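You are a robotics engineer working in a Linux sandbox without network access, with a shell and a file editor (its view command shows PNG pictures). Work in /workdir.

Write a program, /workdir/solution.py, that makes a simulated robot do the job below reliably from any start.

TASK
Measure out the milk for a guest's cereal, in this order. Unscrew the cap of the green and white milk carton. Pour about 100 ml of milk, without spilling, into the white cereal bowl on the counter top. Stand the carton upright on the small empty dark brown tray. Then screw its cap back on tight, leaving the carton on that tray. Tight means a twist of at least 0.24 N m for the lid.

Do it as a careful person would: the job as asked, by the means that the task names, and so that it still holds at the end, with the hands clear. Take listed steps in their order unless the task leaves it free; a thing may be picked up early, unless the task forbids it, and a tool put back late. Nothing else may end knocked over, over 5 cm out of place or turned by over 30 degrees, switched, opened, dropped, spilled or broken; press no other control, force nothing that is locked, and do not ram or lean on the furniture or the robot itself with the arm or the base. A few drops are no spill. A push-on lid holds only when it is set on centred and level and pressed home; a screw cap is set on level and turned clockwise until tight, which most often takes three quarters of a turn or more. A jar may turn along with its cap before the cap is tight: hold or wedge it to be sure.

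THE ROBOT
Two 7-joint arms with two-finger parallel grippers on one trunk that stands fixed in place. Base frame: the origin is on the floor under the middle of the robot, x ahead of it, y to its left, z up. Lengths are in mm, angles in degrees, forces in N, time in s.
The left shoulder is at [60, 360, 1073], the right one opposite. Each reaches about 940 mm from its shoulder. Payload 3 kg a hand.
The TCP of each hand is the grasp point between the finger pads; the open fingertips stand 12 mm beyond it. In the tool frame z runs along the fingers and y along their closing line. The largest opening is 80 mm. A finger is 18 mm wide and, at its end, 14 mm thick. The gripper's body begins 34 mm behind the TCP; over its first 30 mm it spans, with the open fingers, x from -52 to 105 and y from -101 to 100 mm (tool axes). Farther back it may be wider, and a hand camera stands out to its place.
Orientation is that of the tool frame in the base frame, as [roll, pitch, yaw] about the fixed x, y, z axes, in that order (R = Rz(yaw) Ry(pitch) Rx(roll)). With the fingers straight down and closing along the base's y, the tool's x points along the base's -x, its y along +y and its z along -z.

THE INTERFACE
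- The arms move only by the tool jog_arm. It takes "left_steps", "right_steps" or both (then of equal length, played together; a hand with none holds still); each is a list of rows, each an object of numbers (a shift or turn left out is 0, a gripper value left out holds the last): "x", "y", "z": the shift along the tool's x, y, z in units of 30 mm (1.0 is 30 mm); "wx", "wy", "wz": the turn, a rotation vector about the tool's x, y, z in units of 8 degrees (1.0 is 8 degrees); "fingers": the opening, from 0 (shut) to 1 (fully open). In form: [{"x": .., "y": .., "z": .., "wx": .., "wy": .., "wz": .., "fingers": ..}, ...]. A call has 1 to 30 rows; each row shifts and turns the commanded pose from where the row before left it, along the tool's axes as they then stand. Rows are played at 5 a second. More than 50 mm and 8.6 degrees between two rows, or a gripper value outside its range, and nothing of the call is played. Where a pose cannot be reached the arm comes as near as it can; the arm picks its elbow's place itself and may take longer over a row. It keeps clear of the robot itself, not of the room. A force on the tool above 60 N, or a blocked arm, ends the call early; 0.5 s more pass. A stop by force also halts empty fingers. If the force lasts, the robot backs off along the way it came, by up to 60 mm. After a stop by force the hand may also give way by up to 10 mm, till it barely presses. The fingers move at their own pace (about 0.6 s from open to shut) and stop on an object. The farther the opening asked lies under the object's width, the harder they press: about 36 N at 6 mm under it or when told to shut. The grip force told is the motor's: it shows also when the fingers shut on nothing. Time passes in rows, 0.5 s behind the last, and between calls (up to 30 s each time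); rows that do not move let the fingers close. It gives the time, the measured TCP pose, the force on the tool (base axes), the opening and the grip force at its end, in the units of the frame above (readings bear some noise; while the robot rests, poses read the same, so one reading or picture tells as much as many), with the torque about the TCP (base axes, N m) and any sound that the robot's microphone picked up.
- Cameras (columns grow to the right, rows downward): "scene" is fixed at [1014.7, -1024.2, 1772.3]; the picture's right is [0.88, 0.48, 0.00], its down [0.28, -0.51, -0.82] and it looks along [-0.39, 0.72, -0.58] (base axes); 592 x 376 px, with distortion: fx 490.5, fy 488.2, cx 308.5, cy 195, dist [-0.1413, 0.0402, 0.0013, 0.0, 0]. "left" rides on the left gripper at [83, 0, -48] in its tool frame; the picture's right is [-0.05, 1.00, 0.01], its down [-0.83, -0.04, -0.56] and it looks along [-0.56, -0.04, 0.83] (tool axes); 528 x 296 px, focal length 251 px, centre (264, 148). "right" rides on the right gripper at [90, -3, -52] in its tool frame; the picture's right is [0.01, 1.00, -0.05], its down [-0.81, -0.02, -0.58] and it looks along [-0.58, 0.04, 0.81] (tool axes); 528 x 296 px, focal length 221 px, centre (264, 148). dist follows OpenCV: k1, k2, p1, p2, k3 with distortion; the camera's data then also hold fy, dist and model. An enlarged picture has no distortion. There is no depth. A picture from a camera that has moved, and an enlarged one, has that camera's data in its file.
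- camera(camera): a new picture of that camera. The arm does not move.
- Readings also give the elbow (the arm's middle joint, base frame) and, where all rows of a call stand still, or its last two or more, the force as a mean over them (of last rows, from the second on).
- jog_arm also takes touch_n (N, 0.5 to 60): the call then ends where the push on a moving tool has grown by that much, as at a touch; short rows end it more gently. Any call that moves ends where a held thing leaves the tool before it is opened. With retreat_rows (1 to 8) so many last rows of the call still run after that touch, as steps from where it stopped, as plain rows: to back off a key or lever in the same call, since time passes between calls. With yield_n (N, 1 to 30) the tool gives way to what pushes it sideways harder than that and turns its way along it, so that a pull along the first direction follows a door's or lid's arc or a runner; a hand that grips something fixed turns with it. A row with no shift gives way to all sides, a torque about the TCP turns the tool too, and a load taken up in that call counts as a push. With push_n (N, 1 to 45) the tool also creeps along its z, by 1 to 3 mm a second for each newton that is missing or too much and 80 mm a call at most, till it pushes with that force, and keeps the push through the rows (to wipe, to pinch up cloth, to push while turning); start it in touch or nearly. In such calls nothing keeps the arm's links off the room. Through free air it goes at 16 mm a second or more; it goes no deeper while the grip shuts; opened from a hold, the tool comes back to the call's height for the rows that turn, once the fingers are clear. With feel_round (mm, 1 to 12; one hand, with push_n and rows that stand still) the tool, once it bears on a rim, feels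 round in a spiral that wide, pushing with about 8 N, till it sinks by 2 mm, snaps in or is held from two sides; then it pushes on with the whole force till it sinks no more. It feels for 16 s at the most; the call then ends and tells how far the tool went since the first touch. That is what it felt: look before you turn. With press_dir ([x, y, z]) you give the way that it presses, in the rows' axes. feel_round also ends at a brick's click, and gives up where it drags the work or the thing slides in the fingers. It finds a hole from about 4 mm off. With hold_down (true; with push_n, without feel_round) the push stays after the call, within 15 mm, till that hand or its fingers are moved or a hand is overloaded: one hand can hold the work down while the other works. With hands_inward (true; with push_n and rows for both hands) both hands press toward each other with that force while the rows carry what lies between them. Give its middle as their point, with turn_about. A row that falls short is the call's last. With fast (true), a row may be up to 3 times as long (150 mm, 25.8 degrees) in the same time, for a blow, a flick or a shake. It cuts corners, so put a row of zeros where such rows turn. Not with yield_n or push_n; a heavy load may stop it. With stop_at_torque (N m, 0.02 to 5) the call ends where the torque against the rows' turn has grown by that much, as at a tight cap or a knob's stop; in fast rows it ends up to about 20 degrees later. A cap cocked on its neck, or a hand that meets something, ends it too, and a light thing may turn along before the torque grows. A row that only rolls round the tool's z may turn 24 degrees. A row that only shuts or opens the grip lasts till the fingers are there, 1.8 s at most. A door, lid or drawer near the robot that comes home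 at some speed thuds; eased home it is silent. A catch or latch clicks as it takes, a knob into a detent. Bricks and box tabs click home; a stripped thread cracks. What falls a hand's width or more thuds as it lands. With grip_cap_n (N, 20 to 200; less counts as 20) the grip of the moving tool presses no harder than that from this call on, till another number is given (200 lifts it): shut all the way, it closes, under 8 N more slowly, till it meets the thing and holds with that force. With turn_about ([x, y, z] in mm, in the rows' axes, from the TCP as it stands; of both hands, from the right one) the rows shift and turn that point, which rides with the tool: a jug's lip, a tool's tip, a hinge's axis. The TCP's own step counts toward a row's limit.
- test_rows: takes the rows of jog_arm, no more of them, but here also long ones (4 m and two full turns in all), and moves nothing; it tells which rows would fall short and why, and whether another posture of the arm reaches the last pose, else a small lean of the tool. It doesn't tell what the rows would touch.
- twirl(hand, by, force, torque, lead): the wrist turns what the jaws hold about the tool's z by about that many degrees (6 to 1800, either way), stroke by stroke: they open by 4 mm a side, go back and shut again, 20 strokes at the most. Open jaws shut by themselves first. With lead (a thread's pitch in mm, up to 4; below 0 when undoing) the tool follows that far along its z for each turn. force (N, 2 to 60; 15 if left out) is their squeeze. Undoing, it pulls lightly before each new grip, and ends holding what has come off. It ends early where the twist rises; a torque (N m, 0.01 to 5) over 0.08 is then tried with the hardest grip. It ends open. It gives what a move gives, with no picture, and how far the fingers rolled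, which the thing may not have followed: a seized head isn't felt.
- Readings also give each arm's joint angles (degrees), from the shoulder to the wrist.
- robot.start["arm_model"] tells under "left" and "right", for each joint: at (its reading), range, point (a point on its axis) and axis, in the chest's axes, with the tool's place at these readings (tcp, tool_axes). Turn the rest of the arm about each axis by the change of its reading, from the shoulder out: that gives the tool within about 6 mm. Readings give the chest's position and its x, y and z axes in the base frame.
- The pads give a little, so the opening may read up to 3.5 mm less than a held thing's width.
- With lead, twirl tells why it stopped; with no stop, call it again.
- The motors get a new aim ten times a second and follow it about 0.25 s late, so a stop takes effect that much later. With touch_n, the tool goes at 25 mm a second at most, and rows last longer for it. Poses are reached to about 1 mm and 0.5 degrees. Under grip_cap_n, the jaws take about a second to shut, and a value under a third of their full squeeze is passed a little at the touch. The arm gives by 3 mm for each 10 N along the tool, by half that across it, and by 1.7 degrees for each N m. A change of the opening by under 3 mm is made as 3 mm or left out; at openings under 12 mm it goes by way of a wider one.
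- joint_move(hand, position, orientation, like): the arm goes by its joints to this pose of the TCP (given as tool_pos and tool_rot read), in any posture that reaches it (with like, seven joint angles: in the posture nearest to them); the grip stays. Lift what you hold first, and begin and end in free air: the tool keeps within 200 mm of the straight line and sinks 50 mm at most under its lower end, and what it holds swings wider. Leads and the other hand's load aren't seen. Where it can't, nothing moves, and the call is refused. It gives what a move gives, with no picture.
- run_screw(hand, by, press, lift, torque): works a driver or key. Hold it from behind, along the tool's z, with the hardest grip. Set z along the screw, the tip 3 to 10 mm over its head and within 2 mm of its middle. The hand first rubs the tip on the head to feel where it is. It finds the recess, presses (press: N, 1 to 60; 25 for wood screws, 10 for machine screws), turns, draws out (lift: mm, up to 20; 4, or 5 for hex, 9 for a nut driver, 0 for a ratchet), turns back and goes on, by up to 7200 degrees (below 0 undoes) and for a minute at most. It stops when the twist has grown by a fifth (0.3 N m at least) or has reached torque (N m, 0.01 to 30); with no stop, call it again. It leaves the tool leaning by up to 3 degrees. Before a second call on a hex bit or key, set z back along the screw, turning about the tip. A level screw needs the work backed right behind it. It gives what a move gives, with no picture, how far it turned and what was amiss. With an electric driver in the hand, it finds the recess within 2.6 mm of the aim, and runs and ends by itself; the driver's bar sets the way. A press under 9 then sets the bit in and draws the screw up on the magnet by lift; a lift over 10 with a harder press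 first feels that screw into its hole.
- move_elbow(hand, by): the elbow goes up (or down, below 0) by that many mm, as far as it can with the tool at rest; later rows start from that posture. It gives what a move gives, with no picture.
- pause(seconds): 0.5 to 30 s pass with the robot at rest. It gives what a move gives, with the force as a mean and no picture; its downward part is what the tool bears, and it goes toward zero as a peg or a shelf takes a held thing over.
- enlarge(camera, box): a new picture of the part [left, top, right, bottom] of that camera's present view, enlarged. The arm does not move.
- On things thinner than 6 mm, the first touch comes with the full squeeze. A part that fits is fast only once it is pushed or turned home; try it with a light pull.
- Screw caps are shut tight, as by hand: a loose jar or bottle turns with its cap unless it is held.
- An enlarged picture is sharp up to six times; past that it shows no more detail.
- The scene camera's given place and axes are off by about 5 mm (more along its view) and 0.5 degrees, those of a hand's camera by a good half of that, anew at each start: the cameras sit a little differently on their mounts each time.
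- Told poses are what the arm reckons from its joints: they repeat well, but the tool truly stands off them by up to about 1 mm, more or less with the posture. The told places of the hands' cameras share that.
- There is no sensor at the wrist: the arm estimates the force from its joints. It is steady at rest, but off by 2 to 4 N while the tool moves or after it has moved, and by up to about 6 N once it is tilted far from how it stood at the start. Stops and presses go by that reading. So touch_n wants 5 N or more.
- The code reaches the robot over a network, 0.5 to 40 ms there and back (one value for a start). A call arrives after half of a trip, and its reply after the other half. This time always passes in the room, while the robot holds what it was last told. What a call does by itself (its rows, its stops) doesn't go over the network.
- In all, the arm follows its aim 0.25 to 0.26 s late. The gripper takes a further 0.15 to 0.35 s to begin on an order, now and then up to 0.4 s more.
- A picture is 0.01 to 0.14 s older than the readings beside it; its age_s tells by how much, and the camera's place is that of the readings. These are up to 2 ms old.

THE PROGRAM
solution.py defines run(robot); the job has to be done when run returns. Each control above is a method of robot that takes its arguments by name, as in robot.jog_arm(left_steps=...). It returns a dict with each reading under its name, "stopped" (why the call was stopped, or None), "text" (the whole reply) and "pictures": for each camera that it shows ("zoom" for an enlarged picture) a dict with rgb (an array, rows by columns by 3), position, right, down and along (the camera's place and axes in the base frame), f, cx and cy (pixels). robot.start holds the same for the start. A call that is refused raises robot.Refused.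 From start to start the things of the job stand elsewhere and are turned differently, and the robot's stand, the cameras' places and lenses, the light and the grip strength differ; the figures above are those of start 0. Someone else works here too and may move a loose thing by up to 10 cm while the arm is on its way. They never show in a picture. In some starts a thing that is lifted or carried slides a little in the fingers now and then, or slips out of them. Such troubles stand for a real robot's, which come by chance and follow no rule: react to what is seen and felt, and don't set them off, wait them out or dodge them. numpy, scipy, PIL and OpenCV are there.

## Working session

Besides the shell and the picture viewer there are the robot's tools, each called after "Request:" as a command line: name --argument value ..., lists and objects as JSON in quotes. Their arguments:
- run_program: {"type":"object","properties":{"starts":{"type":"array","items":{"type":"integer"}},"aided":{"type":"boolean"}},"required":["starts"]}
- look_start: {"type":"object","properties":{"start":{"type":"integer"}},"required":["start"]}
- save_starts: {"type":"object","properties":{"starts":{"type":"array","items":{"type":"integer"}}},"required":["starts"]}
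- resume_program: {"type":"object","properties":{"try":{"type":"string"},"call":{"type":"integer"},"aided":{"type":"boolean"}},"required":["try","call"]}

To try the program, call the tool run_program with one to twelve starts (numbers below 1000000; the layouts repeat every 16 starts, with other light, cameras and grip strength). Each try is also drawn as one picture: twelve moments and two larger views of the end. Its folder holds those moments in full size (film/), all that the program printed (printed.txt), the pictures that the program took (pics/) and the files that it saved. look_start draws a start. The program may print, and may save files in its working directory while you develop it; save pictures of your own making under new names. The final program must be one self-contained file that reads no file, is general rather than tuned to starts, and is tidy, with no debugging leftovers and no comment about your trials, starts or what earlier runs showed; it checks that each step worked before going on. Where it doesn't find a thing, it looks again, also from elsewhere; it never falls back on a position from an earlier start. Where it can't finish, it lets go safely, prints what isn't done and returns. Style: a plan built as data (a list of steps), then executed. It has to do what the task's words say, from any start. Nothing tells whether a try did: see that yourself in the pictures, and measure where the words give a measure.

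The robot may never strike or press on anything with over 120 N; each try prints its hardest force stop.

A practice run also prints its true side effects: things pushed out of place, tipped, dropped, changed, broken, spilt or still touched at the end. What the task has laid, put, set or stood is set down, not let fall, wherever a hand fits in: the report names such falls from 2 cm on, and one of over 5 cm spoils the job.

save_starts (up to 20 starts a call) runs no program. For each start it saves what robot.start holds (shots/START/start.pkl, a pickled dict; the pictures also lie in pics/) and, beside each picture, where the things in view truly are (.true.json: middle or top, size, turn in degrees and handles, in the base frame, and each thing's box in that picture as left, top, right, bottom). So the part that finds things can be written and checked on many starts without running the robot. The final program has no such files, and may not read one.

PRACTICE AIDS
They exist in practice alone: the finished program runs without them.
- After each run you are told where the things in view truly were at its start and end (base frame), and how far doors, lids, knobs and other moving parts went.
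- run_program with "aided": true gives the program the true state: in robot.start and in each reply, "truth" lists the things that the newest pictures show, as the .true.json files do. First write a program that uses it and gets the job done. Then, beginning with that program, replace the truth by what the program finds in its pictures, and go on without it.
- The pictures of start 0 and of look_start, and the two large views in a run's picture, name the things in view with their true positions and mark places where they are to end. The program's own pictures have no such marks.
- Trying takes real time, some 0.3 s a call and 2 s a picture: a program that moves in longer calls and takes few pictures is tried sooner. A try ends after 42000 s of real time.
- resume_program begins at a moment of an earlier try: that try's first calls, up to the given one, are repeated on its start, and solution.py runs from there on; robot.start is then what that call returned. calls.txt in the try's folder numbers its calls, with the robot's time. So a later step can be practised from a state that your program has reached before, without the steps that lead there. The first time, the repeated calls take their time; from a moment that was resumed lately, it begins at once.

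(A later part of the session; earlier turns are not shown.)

View /workdir/pics/m.png

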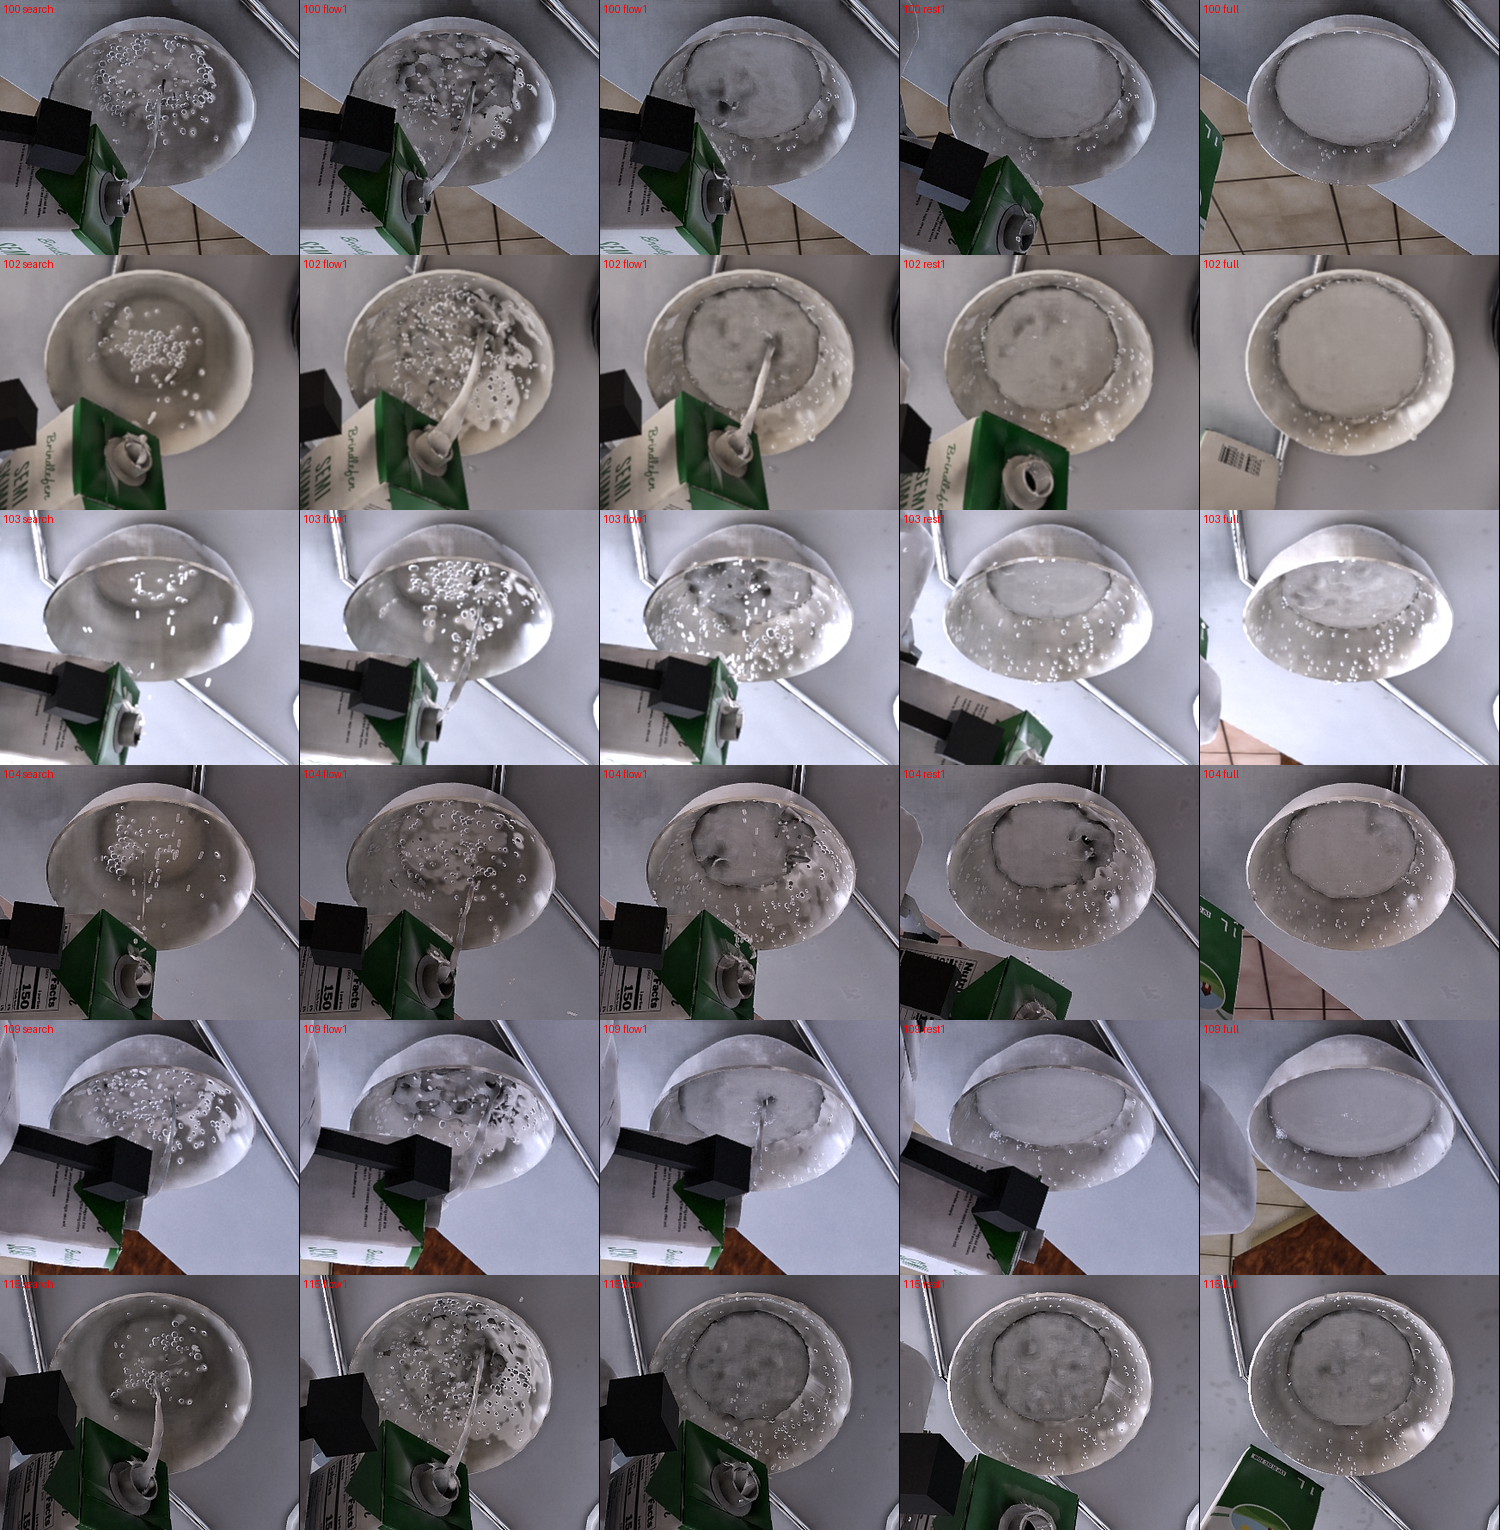

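```bash
cd /workdir && ls && ls dev && wc -l dev/*.py && cat dev/build.sh && cat dev/env.py dev/dbg.py
```

```text
__pycache__
dev
pics
runs
shots
solution.py
start0
truths.py
a_geom.py
b_milk.py
b_pic.py
b_see.py
build.sh
c_arm.py
d_plan.py
dbg.py
e1.py
e2.py
e3.py
e4.py
e5.py
e_job.py
env.py
exlib.py
kin.py
logs.py
mk.sh
mont.py
ortho.py
study1.py
t_plan.py
t_see.py
x_dry.py
x_pour.py
  114 dev/a_geom.py
   53 dev/b_milk.py
   64 dev/b_pic.py
  285 dev/b_see.py
  232 dev/c_arm.py
  206 dev/d_plan.py
   20 dev/dbg.py
   26 dev/e1.py
   13 dev/e2.py
   32 dev/e3.py
   21 dev/e4.py
   62 dev/e5.py
  441 dev/e_job.py
   27 dev/env.py
   58 dev/exlib.py
   74 dev/kin.py
   12 dev/logs.py
   16 dev/mont.py
    9 dev/ortho.py
   19 dev/study1.py
   18 dev/t_plan.py
   19 dev/t_see.py
    6 dev/x_dry.py
   28 dev/x_pour.py
 1855 total
#!/bin/bash
# build.sh [extra dev files...]
cd /workdir/dev; cat a_geom.py b_pic.py b_see.py b_milk.py c_arm.py d_plan.py e_job.py "$@" > ../solution.py; python3 -c "exec(open('/workdir/solution.py').read())"
import sys,os,time; sys.path.insert(0,'/workdir'); sys.path.insert(0,'/workdir/dev'); os.chdir('/workdir')
for _f in ('a_geom.py','b_pic.py','b_see.py','b_milk.py','c_arm.py','d_plan.py'):
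    if os.path.exists('dev/'+_f): exec(compile(open('dev/'+_f).read(),_f,'exec'))
import truths,pickle
from logs import read
from mont import mont, Image
np.set_printoptions(precision=1,suppress=True,linewidth=200)
def pose_of(r,h): return np.array(r[h+'_tool_pos'],float), Rotation.from_euler('xyz',r[h+'_tool_rot'],True).as_matrix()
def pics(run,tag=None): return [e for e in read(run) if e['pic'] is not None and (tag is None or e['tag']==tag)]
def hand(e): return e['kw']['camera']
def tr(e): return {t['name']:t for t in e['truth'] or []}
def im(a): return Image.fromarray(np.clip(a,0,255).astype(np.uint8))
def draw(p,lines,col=(255,0,0),base=None,k=2,closed=False):
    a=cv2.resize(np.clip(p.rgb,0,255).astype(np.uint8),None,fx=k,fy=k,interpolation=cv2.INTER_CUBIC) if base is None else base
    for l in lines:
        cv2.polylines(a,[np.round(((p.pixels(l)+.5)*k-.5)*16).astype(np.int32)],closed,col,1,cv2.LINE_AA,4)
    return a
def show(ims,cols,w,labels=None): mont([im(i) if isinstance(i,np.ndarray) else i for i in ims],'/workdir/pics/m.png',cols,w,labels)
def lens_errors(run):
    out={}
    for e in pics(run,'fingers'):
        h=hand(e); out[h]=find_lens_error(Picture(e['pic']).seen_from(pose_of(e['r'],h)),e['r'][h+'_finger_gap'])
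    return out
def cor(e,errs):
    p=Picture(e['pic']); p.position=p.position+pose_of(e['r'],hand(e))[1]@errs[hand(e)]; return p
def tcarton(e):
    c=tr(e)['milk carton']; return Carton(at_height(c['centre'],(c['foot_top_z'][0]+c['foot_top_z'][1]-233+c['centre'][2]-116.5)/3),c['yaw'])
import pickle, time as _time
_N=[0]; _T={}; _T0=_time.time()
_call=Link.call
def _logged(self, control, **kw):
    r=_call(self, control, **kw); _N[0]+=1
    for t in r.get('truth') or []: _T[t['name']]=t
    slim={k:v for k,v in self.readings.items() if k not in ('pictures','arm_model','text','truth')}
    with open('log.pkl','ab') as f: pickle.dump({'n':_N[0],'control':control,'kw':kw,'r':slim,'text':r['text'],'pic':next(iter(r['pictures'].values()),None),'truth':r.get('truth'),'tag':_T.get('tag'),'wall':_time.time()-_T0}, f)
    return r
Link.call=_logged
def tag(t): _T['tag']=t
np.set_printoptions(precision=1,suppress=True,linewidth=200)
def note(*a):
    with open('notes.txt','a') as f: print(_N[0],*[round(float(x),2) if isinstance(x,(float,np.floating)) else x for x in a],file=f)
def _wrap(name, step):
    def f(job):
        tag(step.__name__); step(job); note('DONE',step.__name__,job.link.time,int(_time.time()-_T0),*([job.carton.foot,job.carton.yaw,job.bowl.rim,job.tray.middle] if job.tray else []))
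        pickle.dump({**{k:(tuple(v) if isinstance(v,tuple) else v) for k,v in vars(job).items() if isinstance(v,(tuple,float,int,bool,np.ndarray))},'lens':{a.name:a.lens_error for a in job.arms}},open(f'state_{step.__name__}.pkl','wb'))
    return name,f
PLAN[:]=[_wrap(*p) for p in PLAN]
```

```bash
cd /workdir/dev && cat a_geom.py b_pic.py b_milk.py
```

```text
import contextlib
import copy
import itertools
import math
from collections import namedtuple

import cv2
import numpy as np
from scipy import ndimage, optimize
from scipy.spatial.transform import Rotation

# --------------------------------------------------------------------------
# Shapes (mm). Every place and height is measured anew; these give the forms.
# --------------------------------------------------------------------------

CARTON_HALF = 33.2          # half the carton's width
TOP_HEIGHT = 223.0          # its flat green top, over its foot
BAND_DEPTH = 6.7            # the green reaches this far down two sides ...
FLAP_DEPTH = 33.0           # ... and, in a triangle, this far down the other two
NECK_HEIGHT = 233.5
CAP_RIM = 226.3             # lower edge of the cap when it is tight
COLLAR_RADIUS = 15.7
NECK_RADIUS = 10.9
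CAP_RADIUS = 13.5
CAP_HEIGHT = 10.0
BOWL_RADIUS = 67.5
BOWL_HEIGHT = 56.0
TRAY_HALF = np.array([85.0, 55.0])
TRAY_HEIGHT = 12.0
TRAY_FLOOR = 4.0

UP = np.array([0.0, 0.0, 1.0])

Carton = namedtuple("Carton", "foot yaw")       # middle of its underside
Bowl = namedtuple("Bowl", "rim radius")         # middle of its rim
Tray = namedtuple("Tray", "middle yaw")         # at the height of its rim


class Failure(Exception):
    """A step could not be done."""


class Slip(Failure):
    """The carton has left the fingers."""


# --------------------------------------------------------------------------
# Geometry. A pose is a pair: position and rotation matrix.
# --------------------------------------------------------------------------

def unit(vector):
    return np.asarray(vector, float) / np.linalg.norm(vector)


def heading(yaw):
    return np.array([math.cos(math.radians(yaw)), math.sin(math.radians(yaw)), 0.0])


def bearing(vector):
    return math.degrees(math.atan2(vector[1], vector[0]))


def wrap(angle, period=360.0):
    return (angle + period / 2) % period - period / 2


def level_distance(a, b):
    return np.linalg.norm((np.asarray(a) - b)[..., :2], axis=-1)


def at_height(point, z):
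    return np.array([point[0], point[1], z], float)


def turn(axis, angle):
    x, y, z = axis
    c, s = math.cos(math.radians(angle)), math.sin(math.radians(angle))
    k = 1.0 - c
    return np.array([[c + x * x * k, x * y * k - z * s, x * z * k + y * s],
                     [x * y * k + z * s, c + y * y * k, y * z * k - x * s],
                     [x * z * k - y * s, y * z * k + x * s, c + z * z * k]])


def rotation_vector(rot):
    return Rotation.from_matrix(rot).as_rotvec(degrees=True)


def fingers_down(yaw):
    """Tool pointing down, its camera looking along the heading yaw."""
    return turn(UP, yaw) @ np.diag([-1.0, 1.0, -1.0])


def fingers_level(yaw):
    """Tool pointing along the heading yaw, its camera on top."""
    return np.column_stack([UP, heading(yaw - 90), heading(yaw)])


def between(start, end, step, step_angle, eased=False):
    """Poses on the straight way from start (left out) to end."""
    shift, spin = end[0] - start[0], rotation_vector(end[1] @ start[1].T)
    length = max(np.linalg.norm(shift) / step, np.linalg.norm(spin) / step_angle)
    count = max(1, math.ceil(length * (math.pi / 2 if eased else 1.0)))
    parts = np.arange(1, count + 1) / count
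    if eased:
        parts = (1 - np.cos(np.pi * parts)) / 2
    return [(start[0] + part * shift,
             Rotation.from_rotvec(part * spin, degrees=True).as_matrix() @ start[1]) for part in parts]


def circle(centre, radius, count=36):
    angles = np.arange(count) * 2 * np.pi / count
    return centre + radius * np.column_stack([np.cos(angles), np.sin(angles), 0 * angles])


# --------------------------------------------------------------------------
# Seeing
# --------------------------------------------------------------------------

class Picture:
    """A hand camera's picture with the camera's place."""

    def __init__(self, data):
        self.rgb = np.asarray(data["rgb"], np.float32)
        self.position = np.array(data["position"], float)
        self.axes = np.array([data["right"], data["down"], data["along"]], float)
        self.focal = np.array([data["f"], data.get("fy", data["f"])], float)
        self.centre = np.array([data["cx"], data["cy"]], float) - 0.5
        self.size = np.array(self.rgb.shape[1::-1])
        self.hidden = np.zeros(self.rgb.shape[:2], np.float32)

    def seen_from(self, pose):
        """The same picture with its camera given in the axes of the pose."""
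        other = copy.copy(self)
        other.position, other.axes = pose[1].T @ (self.position - pose[0]), self.axes @ pose[1]
        return other

    def behind(self, shapes):
        """The same picture without what the shapes (each the hull of some points) cover."""
        other = copy.copy(self)
        other.hidden = np.maximum(self.hidden, self.covered(shapes))
        return other

    def covered(self, shapes):
        mask = np.zeros_like(self.hidden)
        for points in shapes:
            if ((points - self.position) @ self.axes[2]).min() > 10:
                cv2.fillConvexPoly(mask, cv2.convexHull(self.pixels(points).astype(np.int32)), 1)
        return mask

    def pixels(self, points):
        local = (np.asarray(points, float) - self.position) @ self.axes.T
        return self.centre + self.focal * local[..., :2] / np.maximum(local[..., 2:], 1.0)

    def on_level(self, pixels, z):
        """Where the rays through the pixels meet the level z."""
        slopes = (np.asarray(pixels, float) - self.centre) / self.focal
        rays = slopes @ self.axes[:2] + self.axes[2]
        return self.position + rays * (z - self.position[2]) / np.minimum(rays[..., 2:], -1e-3)

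    def shows(self, points, border=0):
        pixels = self.pixels(points)
        inside = np.all((pixels >= border) & (pixels <= self.size - 1 - border), axis=-1)
        return inside & (self.sample(self.hidden, points) == 0)

    def scale_at(self, point):
        """Pixels per mm at the point."""
        return self.focal[0] / max((point - self.position) @ self.axes[2], 1.0)

    def box_round(self, point, reach):
        half = self.size / 2 * np.clip(2 * reach * self.scale_at(point) / self.size[1], 1 / 6, 1)
        middle = np.clip(self.pixels(point), half, self.size - half)
        return [int(round(edge)) for edge in np.r_[middle - half, middle + half]]

    def sample(self, layer, points):
        pixels = self.pixels(points)
        return ndimage.map_coordinates(layer, [pixels[..., 1], pixels[..., 0]], order=1, mode="nearest")


# --------------------------------------------------------------------------
# The milk
# --------------------------------------------------------------------------

PORTION = 100.0             # ml
MILK_WEIGHT = 0.0101        # N a ml
EMPTY_WEIGHT = 0.3          # N, carton and cap
INSIDE_HALF = 32.0
BORE_RADIUS = 9.3
ROW_TIME = 0.2
POUR_HEAD = 9.0             # mm of milk over the lip: a stream that neither dribbles nor shoots

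CAPACITY = (2 * INSIDE_HALF) ** 2 * (TOP_HEIGHT - 2) / 1000
INSIDE = grid(*[(np.arange(count) + 0.5) / count * (high - low) + low for low, high, count in (
    (-INSIDE_HALF, INSIDE_HALF, 24), (-INSIDE_HALF, INSIDE_HALF, 7), (1, TOP_HEIGHT - 1, 25))])


def head(volume, tilt):
    """How high the milk stands over the lip of the tipped carton (mm)."""
    up = turn(heading(POUR_SKEW + 90), -tilt) @ UP
    lip = NECK_HEIGHT * up[2] - BORE_RADIUS * math.sin(math.radians(tilt))
    return np.quantile(INSIDE @ up, np.clip(volume / CAPACITY, 0, 0.99)) - lip


def tilt_for(volume, wanted_head):
    return optimize.brentq(lambda tilt: head(volume, tilt) - wanted_head, 0, 130, xtol=0.01)


def outflow(over_lip):
    """ml a second through the round neck, which acts as a weir."""
    return 0.5 * max(over_lip, 0.0) ** 2


def poured_by(volume, tilts):
    """What runs out (ml) while the carton goes through the tilts, one a row."""
    left = volume
    for tilt in np.interp(np.arange(0.125, len(tilts) - 1, 0.25), np.arange(len(tilts)), tilts):
        left -= outflow(head(left, tilt)) * ROW_TIME / 4
    return volume - left


def pouring_tilts(volume, amount, rest):
    """Tilts, one a row, from the tilt rest and back to it, that pour out the amount in a steady stream."""
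    def tilts(over_lip):
        brink, first = tilt_for(volume, -5), tilt_for(volume, over_lip)
        steady = np.linspace(first, tilt_for(volume - 0.85 * amount, over_lip), rows + 1)
        back = np.linspace(steady[-1], rest, math.ceil((steady[-1] - rest) / 8) + 1)
        return np.r_[np.linspace(rest, brink, 5)[:-1], np.linspace(brink, first, 4)[:-1], steady, back[1:]]

    rows = max(1, round(0.85 * amount / outflow(POUR_HEAD) / ROW_TIME))
    return tilts(optimize.brentq(lambda over: poured_by(volume, tilts(over)) - amount, -2, 18, xtol=0.02))
```

```bash
cd /workdir/dev && cat e_job.py
```

```text
# --------------------------------------------------------------------------
# The job
# --------------------------------------------------------------------------

CARTON_FORCE = 20.0         # N; the carton is crushed by a hard grip
CAP_FORCE = 30.0
CAP_OPENING = 44.0
THREAD_PITCH = 3.0
TIGHT_TORQUE = 0.45         # N m; well over the 0.24 asked for, as the twist is only estimated

# Where the pair of cameras stands to look over the counter, and where it aims.
LOOKOUTS = np.array([[[380, 0, 1450], [640, 0, 880]], [[350, 80, 1430], [580, 300, 880]],
                     [[350, -80, 1430], [580, -300, 880]], [[470, 0, 1440], [760, 0, 880]]], float)


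class Job:
    """What is known of the things, and the steps that work on them."""

    def __init__(self, robot):
        self.link = Link(robot)
        self.arms = [Arm(self.link, "left"), Arm(self.link, "right")]
        self.capper = self.holder = None
        self.carton = self.bowl = self.tray = self.counter = None
        self.capped, self.holding, self.lifted = True, False, False
        self.held, self.sag = None, 0.0
        self.pour, self.poured = None, 0.0

    def perform(self, step):
        """Does a step; if the carton slips from the fingers, takes it again and begins the step anew."""
        for slips in range(4):
            with contextlib.suppress(Slip):
                if slips:
                    self.take_carton_again()
                return step(self)
        raise Failure("the carton keeps slipping out of the fingers")

    # ---- looking

    def in_the_way(self):
        """The shapes of the carton and the arm that holds it."""
        if not self.holding:
            return [self.carton.foot + CARTON_SHAPE @ turn(UP, self.carton.yaw).T]
        pos, rot = self.holder.pose
        return [*(pos + laden_parts(self.sag) @ rot.T), *ball_shapes(self.holder.model.balls(self.holder.joints))]

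    def view(self, place, reach, arm=None):
        """A close-up, by default from the cap hand, without what the carton and its arm cover."""
        return (arm or self.capper).close_up(place, reach).behind(self.in_the_way())

    def take_lookout(self, eye, aim):
        aside = np.array([0.0, 1.0, 0.0])
        poses = {arm: arm.looking(eye + 170 * arm.side * aside, aim + 60 * arm.side * aside, 5) for arm in self.arms}
        for arm in sorted(self.arms, key=lambda arm: arm.side * (arm.pose[0][1] - poses[arm][0][1])):
            arm.follow(between(arm.pose, poses[arm], 45, 8))

    def survey(self):
        """Finds carton, bowl and tray, and gives the cap to the arm nearer to the tray."""
        bowls, trays = [], []
        for number, lookout in enumerate(LOOKOUTS):
            self.take_lookout(*lookout)
            if number == 0:
                for arm in self.arms:
                    arm.lens_error = find_lens_error(arm.close_up(arm.pose[0], 38).seen_from(arm.pose), arm.gap)
            pictures = [arm.picture() for arm in self.arms]
            self.carton = find_carton(pictures, True) or find_carton(pictures[::-1], True) or self.carton
            if self.carton is None:
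                continue
            self.counter = self.carton.foot[2]
            for arm, picture in zip(self.arms, pictures):
                bowl, tray = (find(picture.behind(self.in_the_way()), self.counter)[0] for find in (find_bowl, find_tray))
                if bowl:
                    bowls.append(find_bowl(self.view(bowl.rim, 110, arm), self.counter))
                if tray:
                    trays.append(find_tray(self.view(tray.middle, 130, arm), self.counter))
            self.bowl, self.tray = best_fit(bowls, 0)[0], best_fit(trays, 0)[0]
            if self.bowl and self.tray:
                self.capper, self.holder = sorted(
                    self.arms, key=lambda arm: level_distance(arm.model.shoulder, self.tray.middle)
                    - level_distance(arm.model.shoulder, self.bowl.rim))
                return
        missing = [name for name in ("carton", "bowl", "tray") if getattr(self, name) is None]
        raise Failure(f"the {missing[0]} was not found")

    def stand_by(self, target, aside=420.0, ahead=400.0):
        """Takes the cap hand up to its own side, looking at the target."""
        capper = self.capper
        eye = np.array([ahead, capper.side * np.clip(capper.side * target[1] + aside, aside - 90, 560), self.counter + 560])
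        capper.rise_to(self.counter + 350)
        capper.go(capper.looking(eye, target, 10))

    def look_for(self, name, find, place):
        """The bowl or the tray as the cap hand's camera shows it now: near its place, or from elsewhere."""
        for standpoint in (None, (420, 400), (250, 500), (420, 580)):
            if standpoint:
                self.stand_by(place, *standpoint)
            thing = find(self.view(place, 130), self.counter)[0]
            if thing is None:
                rough = find(self.view(place, 260), self.counter)[0]
                thing = rough and find(self.view(rough[0], 130), self.counter)[0]
            if thing:
                return thing
        raise Failure(f"the {name} is not seen any more")

    def see_carton(self, arm):
        """The carton as this arm's camera shows it now, near where it was or elsewhere, and the picture."""
        picture = arm.close_up(self.carton.foot + TOP_HEIGHT * UP, 70)
        carton, match = fit_carton([picture], self.carton, self.capped)
        if match < 0.75:
            picture = arm.close_up(self.carton.foot + TOP_HEIGHT * UP, 180)
            carton = find_carton([picture], self.capped, self.carton.foot[2])
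        return carton, picture

    def has_moved(self, carton):
        return level_distance(carton.foot, self.carton.foot) > 12 or abs(wrap(carton.yaw - self.carton.yaw, 90)) > 10

    # ---- taking and carrying the carton

    def choose_grip(self):
        model = self.holder.model
        for grip in grips(model, self.carton, self.bowl):
            ways = pours(model, grip.holding, self.counter, self.bowl)
            if ways and stands(model, ways[0].holding, self.counter, self.bowl, self.tray, self.capper.model):
                return grip
        raise Failure("the carton, bowl and tray can't all be reached")

    def reach_round_carton(self):
        """Brings the open fingers round the carton, looking on the way. False if it is not where it was."""
        holder, grip = self.holder, self.choose_grip()
        self.stand_by(self.carton.foot + TOP_HEIGHT * UP)
        holder.swing(grip.posture)
        yaw, pictures = grip.yaw, []
        for up in (190, 110):
            holder.go(grip_pose(self.carton.foot, yaw, STAND_OFF, up))
            carton, picture = self.see_carton(holder)
            if carton is None or self.has_moved(carton):
                return False
            pictures.append(picture)
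        self.carton = fit_carton(pictures, carton, self.capped)[0]
        yaw += wrap(self.carton.yaw - yaw, 90)
        for back, up in ((STAND_OFF, 20), (55, 0), (0, 0)):
            pose = grip_pose(self.carton.foot, yaw, back, up)
            holder.feel(pose, 9, step=5)
            carton = self.see_carton(self.capper)[0]
            if not holder.is_at(pose) or (carton is not None and self.has_moved(carton)):
                holder.feel(grip_pose(self.carton.foot, yaw, STAND_OFF, up), 15, step=5)
                return False
        return True

    def find_carton_again(self):
        self.holder.rise_to(self.counter + SWING_HEIGHT)
        carton = self.see_carton(self.holder)[0]
        for standpoint in ((420, 400), (330, 520), (520, 330)):
            if carton is None:
                self.stand_by(self.carton.foot + TOP_HEIGHT * UP, *standpoint)
                carton = self.see_carton(self.capper)[0]
        if carton is None:
            raise Failure("no upright carton is to be seen any more")
        self.carton = carton

    def shut_on_carton(self):
        self.holding, self.sag = True, 0.0
        self.held = Carton(np.array([GRIP_SHORT, 0, -GRIP_HEIGHT]),
                           90.0 * round((self.carton.yaw - bearing(self.holder.pose[1][:, 2])) / 90))
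        if not 58 < self.holder.grip(CARTON_FORCE) < 71:
            raise Slip("the fingers did not close on the carton's sides")

    def take_carton(self):
        for _ in range(6):
            if self.holding:
                return
            if self.reach_round_carton():
                self.shut_on_carton()
            else:
                self.find_carton_again()
        raise Failure("the fingers did not get round the carton")

    def take_carton_again(self):
        note("SLIP", self.holder.gap)
        pose = self.holder.pose
        self.carton = Carton(at_height(held_foot(pose), self.counter), bearing(pose[1][:, 2]) + self.held.yaw)
        self.lifted = False
        self.leave_carton()
        self.find_carton_again()
        self.take_carton()

    def leave_carton(self):
        holder = self.holder
        holder.set_gap(80)
        self.holding = False
        self.stand_by(self.carton.foot + TOP_HEIGHT * UP)
        holder.shift(-STAND_OFF * holder.pose[1][:, 2], step=15)
        holder.go((holder.pose[0] + 60 * UP, fingers_level(bearing(holder.pose[1][:, 2]))))

    def carry(self, way):
        stopped = self.holder.follow(way)
        if stopped:
            note("carry stopped", stopped)
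            self.holder.load(0.5)
        if self.holder.gap < 55:
            raise Slip("the carton slipped out of the fingers")
        if not self.holder.is_at(way[-1]):
            raise Failure(f"the carton could not be carried all the way ({stopped or 'out of reach'})")

    def see_sag(self):
        pos, rot = self.holder.pose
        self.sag = find_sag(self.holder.picture().seen_from((pos, rot @ fingers_level(0).T)), self.held)
        note("sag", self.sag, self.held.yaw)

    def lift_carton(self, height=CARRY_HEIGHT):
        """Brings the carton's foot to that height over the counter, however far it has slid in the fingers."""
        self.lifted = True
        for _ in range(3):
            self.see_sag()
            (pos, rot), z = self.holder.pose, self.counter + GRIP_HEIGHT + self.sag + height
            if pos[2] > z - 4:
                return
            self.carry(between((pos, rot), (at_height(pos, z), rot), 12, 5, True))

    def set_carton_down(self, floor):
        """Lowers the carton till it is borne, lets it stand by itself, and takes hold of it again."""
        holder = self.holder
        pos, rot = holder.pose
        for _ in range(6):
            height = holder.pose[0][2]
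            touched = holder.feel((at_height(pos, floor + GRIP_HEIGHT - 14), rot), 6, step=1.5)
            if holder.gap < 55:
                raise Slip("the carton slipped out of the fingers")
            if touched and height - holder.pose[0][2] < 0.6:
                break
        else:
            raise Failure("the carton did not come to stand on anything")
        self.lifted = False
        holder.set_gap(80)
        holder.go((at_height(holder.pose[0], floor + GRIP_HEIGHT), rot), step=8)
        self.carton = Carton(held_foot(holder.pose), bearing(rot[:, 2]) + self.held.yaw)
        self.shut_on_carton()

    def bring_within_reach(self):
        """Moves a carton that the cap hand can't reach to a free spot nearer to it."""
        foot, model = self.carton.foot, self.capper.model
        if cap_posture(model, foot) is not None:
            return
        pos, rot = self.holder.pose
        inward = bearing(model.shoulder - foot)
        for distance, slant in itertools.product(range(20, 220, 20), (0, 20, -20, 40, -40, 60)):
            shift = distance * heading(inward + self.capper.side * slant)
            if (tray_gap(foot + shift, self.tray) > 55 and level_distance(foot + shift, self.bowl.rim) > 140
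                    and cap_posture(model, foot + 0.85 * shift) is not None
                    and rate(self.holder.model, self.holder.joints, [(pos + shift, rot)], self.counter, self.bowl)[0] > 5):
                self.lift_carton()
                self.carry(carry_way(self.holder.pose, (self.holder.pose[0] + shift, rot), self.bowl))
                self.set_carton_down(self.counter)
                return
        raise Failure("there is no spot where both hands reach the carton")

    # ---- the cap

    def locate_spout(self):
        """Looks at the held carton's top from two sides; ends hovering over it. Gives the pictures."""
        capper, foot, pictures = self.capper, self.carton.foot, []
        outward = bearing(foot - capper.model.shoulder)
        if level_distance(capper.pose[0], foot) > 20:
            capper.go((foot + (CAP_GRIP + HOVER + 45) * UP - 40 * heading(outward), fingers_down(outward - 45)))
        for slant in (-45, 45):
            capper.go((foot + (CAP_GRIP + HOVER) * UP, fingers_down(outward + slant)))
            pictures.append(capper.close_up(foot + TOP_HEIGHT * UP, 60))
        carton = find_carton(pictures, self.capped, foot[2])
        if carton is None:
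            raise Failure("the carton's top is not seen where it is held")
        self.carton = carton
        return pictures

    def over_spout(self, up):
        return self.carton.foot + (CAP_GRIP + up) * UP, fingers_down(bearing(-self.capper.pose[1][:, 0]))

    def holds_cap(self):
        return abs(self.capper.gap - 2 * CAP_RADIUS) < 4

    def unscrew_cap(self):
        capper = self.capper
        for _ in range(3):
            capper.set_gap(CAP_OPENING)
            self.locate_spout()
            capper.go(self.over_spout(18), step=15)
            capper.feel(self.over_spout(0), 9)
            if capper.is_at(self.over_spout(0), 2.5):
                reply = self.link.call("twirl", hand=capper.name, by=-1080, force=CAP_FORCE, lead=-THREAD_PITCH / 3)
                note("unscrew", reply["stopped"], reply["fingers rolled"])
                if "come off" in (reply["stopped"] or "") and self.holds_cap():
                    self.capped = False
                    capper.go(self.over_spout(HOVER), step=8)
                    return
            capper.set_gap(CAP_OPENING)
            capper.go(self.over_spout(HOVER), step=15)
        raise Failure("the cap did not come off")

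    def screw_cap_on(self):
        capper = self.capper
        self.locate_spout()
        if not self.holds_cap():
            raise Failure("the cap is not in the fingers any more")
        capper.go(self.over_spout(26), self.over_spout(17), step=10)
        capper.jog([{}] * 12, push_n=8)
        note("seated", capper.pose[0] - self.carton.foot)
        reply = self.link.call("twirl", hand=capper.name, by=900, force=CAP_FORCE, lead=THREAD_PITCH, torque=TIGHT_TORQUE)
        note("screw", reply["stopped"], reply["fingers rolled"])
        capper.go(self.over_spout(HOVER), step=15)
        self.capped = True
        self.locate_spout()

    # ---- pouring

    def tipped(self, tilts):
        return [pour_pose(self.bowl, self.counter, self.pour.yaw, self.pour.side, tilt, self.sag) for tilt in tilts]

    @property
    def tilt(self):
        return math.degrees(math.acos(min(self.holder.pose[1][2, 0], 1)))

    def tip_gently(self, tilt):
        rows = 3 + round(abs(tilt - self.tilt) / 5)
        parts = (1 - np.cos(np.linspace(0, np.pi, rows + 1)[1:])) / 2
        self.carry(self.tipped(self.tilt + parts * (tilt - self.tilt)))

    def choose_pour(self):
        """Sets the way to pour and gives the pose from which the cap hand can watch it."""
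        holder = self.holder
        for self.pour in pours(holder.model, holder.joints, self.counter, self.bowl):
            postures = holder.model.track(holder.joints, self.pour.way[::-3][::-1] + self.tipped((25, 50, 65, 80)))
            watch = postures and watching_pose(self.capper, self.bowl, laden_balls(holder.model, postures),
                                               laden_balls(holder.model, postures[-2:]))
            if watch:
                return watch
        raise Failure("there is no way to pour into the bowl and watch it")

    def bowl_is_there(self):
        bowl, match = fit_bowl(self.view(self.bowl.rim, 100), self.bowl)
        note("bowl there", match, bowl.rim - self.bowl.rim)
        if match < 0.4 or level_distance(bowl.rim, self.bowl.rim) > 8:
            return False
        self.bowl = bowl
        return True

    def carry_to_bowl(self):
        holder, capper = self.holder, self.capper
        if level_distance(capper.pose[0], self.carton.foot) < 20:
            capper.shift(50 * UP + 45 * heading(bearing(capper.model.shoulder - capper.pose[0])))
        for _ in range(6):
            watch = self.choose_pour()
            capper.go(watch)
            planned, self.bowl = self.bowl, self.look_for("bowl", find_bowl, self.bowl.rim)
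            if level_distance(planned.rim, self.bowl.rim) < 15:
                capper.go(watch)
                self.lift_carton()
                self.carry(carry_way(holder.pose, self.tipped([0])[0], self.bowl))
                if self.bowl_is_there():
                    return
        raise Failure("the bowl does not stay in one place")

    def pour_milk(self):
        if self.poured < 85:
            self.carry_to_bowl()
            experiment(self)
            self.tip_gently(0)

    # ---- the tray

    def tray_is_there(self):
        tray, match = fit_tray(self.view(self.tray.middle, 130), self.tray, 0.2)
        note("tray there", match, tray.middle - self.tray.middle)
        return match > 0.6 and level_distance(tray.middle, self.tray.middle) < 8

    def stand_on_tray(self):
        holder = self.holder
        self.lift_carton()
        for _ in range(4):
            self.stand_by(self.tray.middle + 120 * UP)
            self.tray = self.look_for("tray", find_tray, self.tray.middle)
            ways = stands(holder.model, holder.joints, self.counter, self.bowl, self.tray, self.capper.model)
            if not ways:
                raise Failure("the tray can't be reached")
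            way = [holder.pose] + ways[0].way
            near = max(1, [tray_gap(held_foot(pose), self.tray) < 90 for pose in way].index(True))
            self.carry(way[:near])
            self.lift_carton(CARRY_HEIGHT + 8)
            over = [(at_height(pos, holder.pose[0][2]), rot) for pos, rot in way[near - 1:]]
            self.carry(over)
            if self.tray_is_there():
                self.set_carton_down(self.counter + TRAY_FLOOR)
                if self.tray_is_there():
                    return
                self.lift_carton()
            self.carry(over[::-1])
        raise Failure("the tray does not stay in one place")

    # ---- the end

    def clear_hands(self):
        self.leave_carton()

    def give_up(self):
        """Stands a lifted carton where it last stood and takes the hands away."""
        with contextlib.suppress(Failure):
            if self.lifted:
                if self.tilt > 5:
                    self.tip_gently(0)
                pose = self.holder.pose
                self.carry(carry_way(pose, (pose[0] + at_height(self.carton.foot - held_foot(pose), 0), pose[1]), self.bowl))
                self.set_carton_down(self.carton.foot[2])
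            if self.holding and not self.capped:
                self.screw_cap_on()
        with contextlib.suppress(Failure):
            if self.holding and not self.lifted:
                self.leave_carton()


PLAN = [
    ("find the carton, the bowl and the tray", Job.survey),
    ("take hold of the carton", Job.take_carton),
    ("bring the carton within reach of both hands", Job.bring_within_reach),
    ("unscrew the cap", Job.unscrew_cap),
    ("pour 100 ml of milk into the bowl", Job.pour_milk),
    ("stand the carton on the tray", Job.stand_on_tray),
    ("screw the cap on tight", Job.screw_cap_on),
    ("take the hands away", Job.clear_hands),
]


def run(robot):
    job = Job(robot)
    for number, (name, step) in enumerate(PLAN):
        try:
            job.perform(step)
        except Failure as failure:
            job.give_up()
            print(f"Could not {name}: {failure}.")
            print("Not done:", "; ".join(name for name, _ in PLAN[number:]))
            return
    print("Done.")
```

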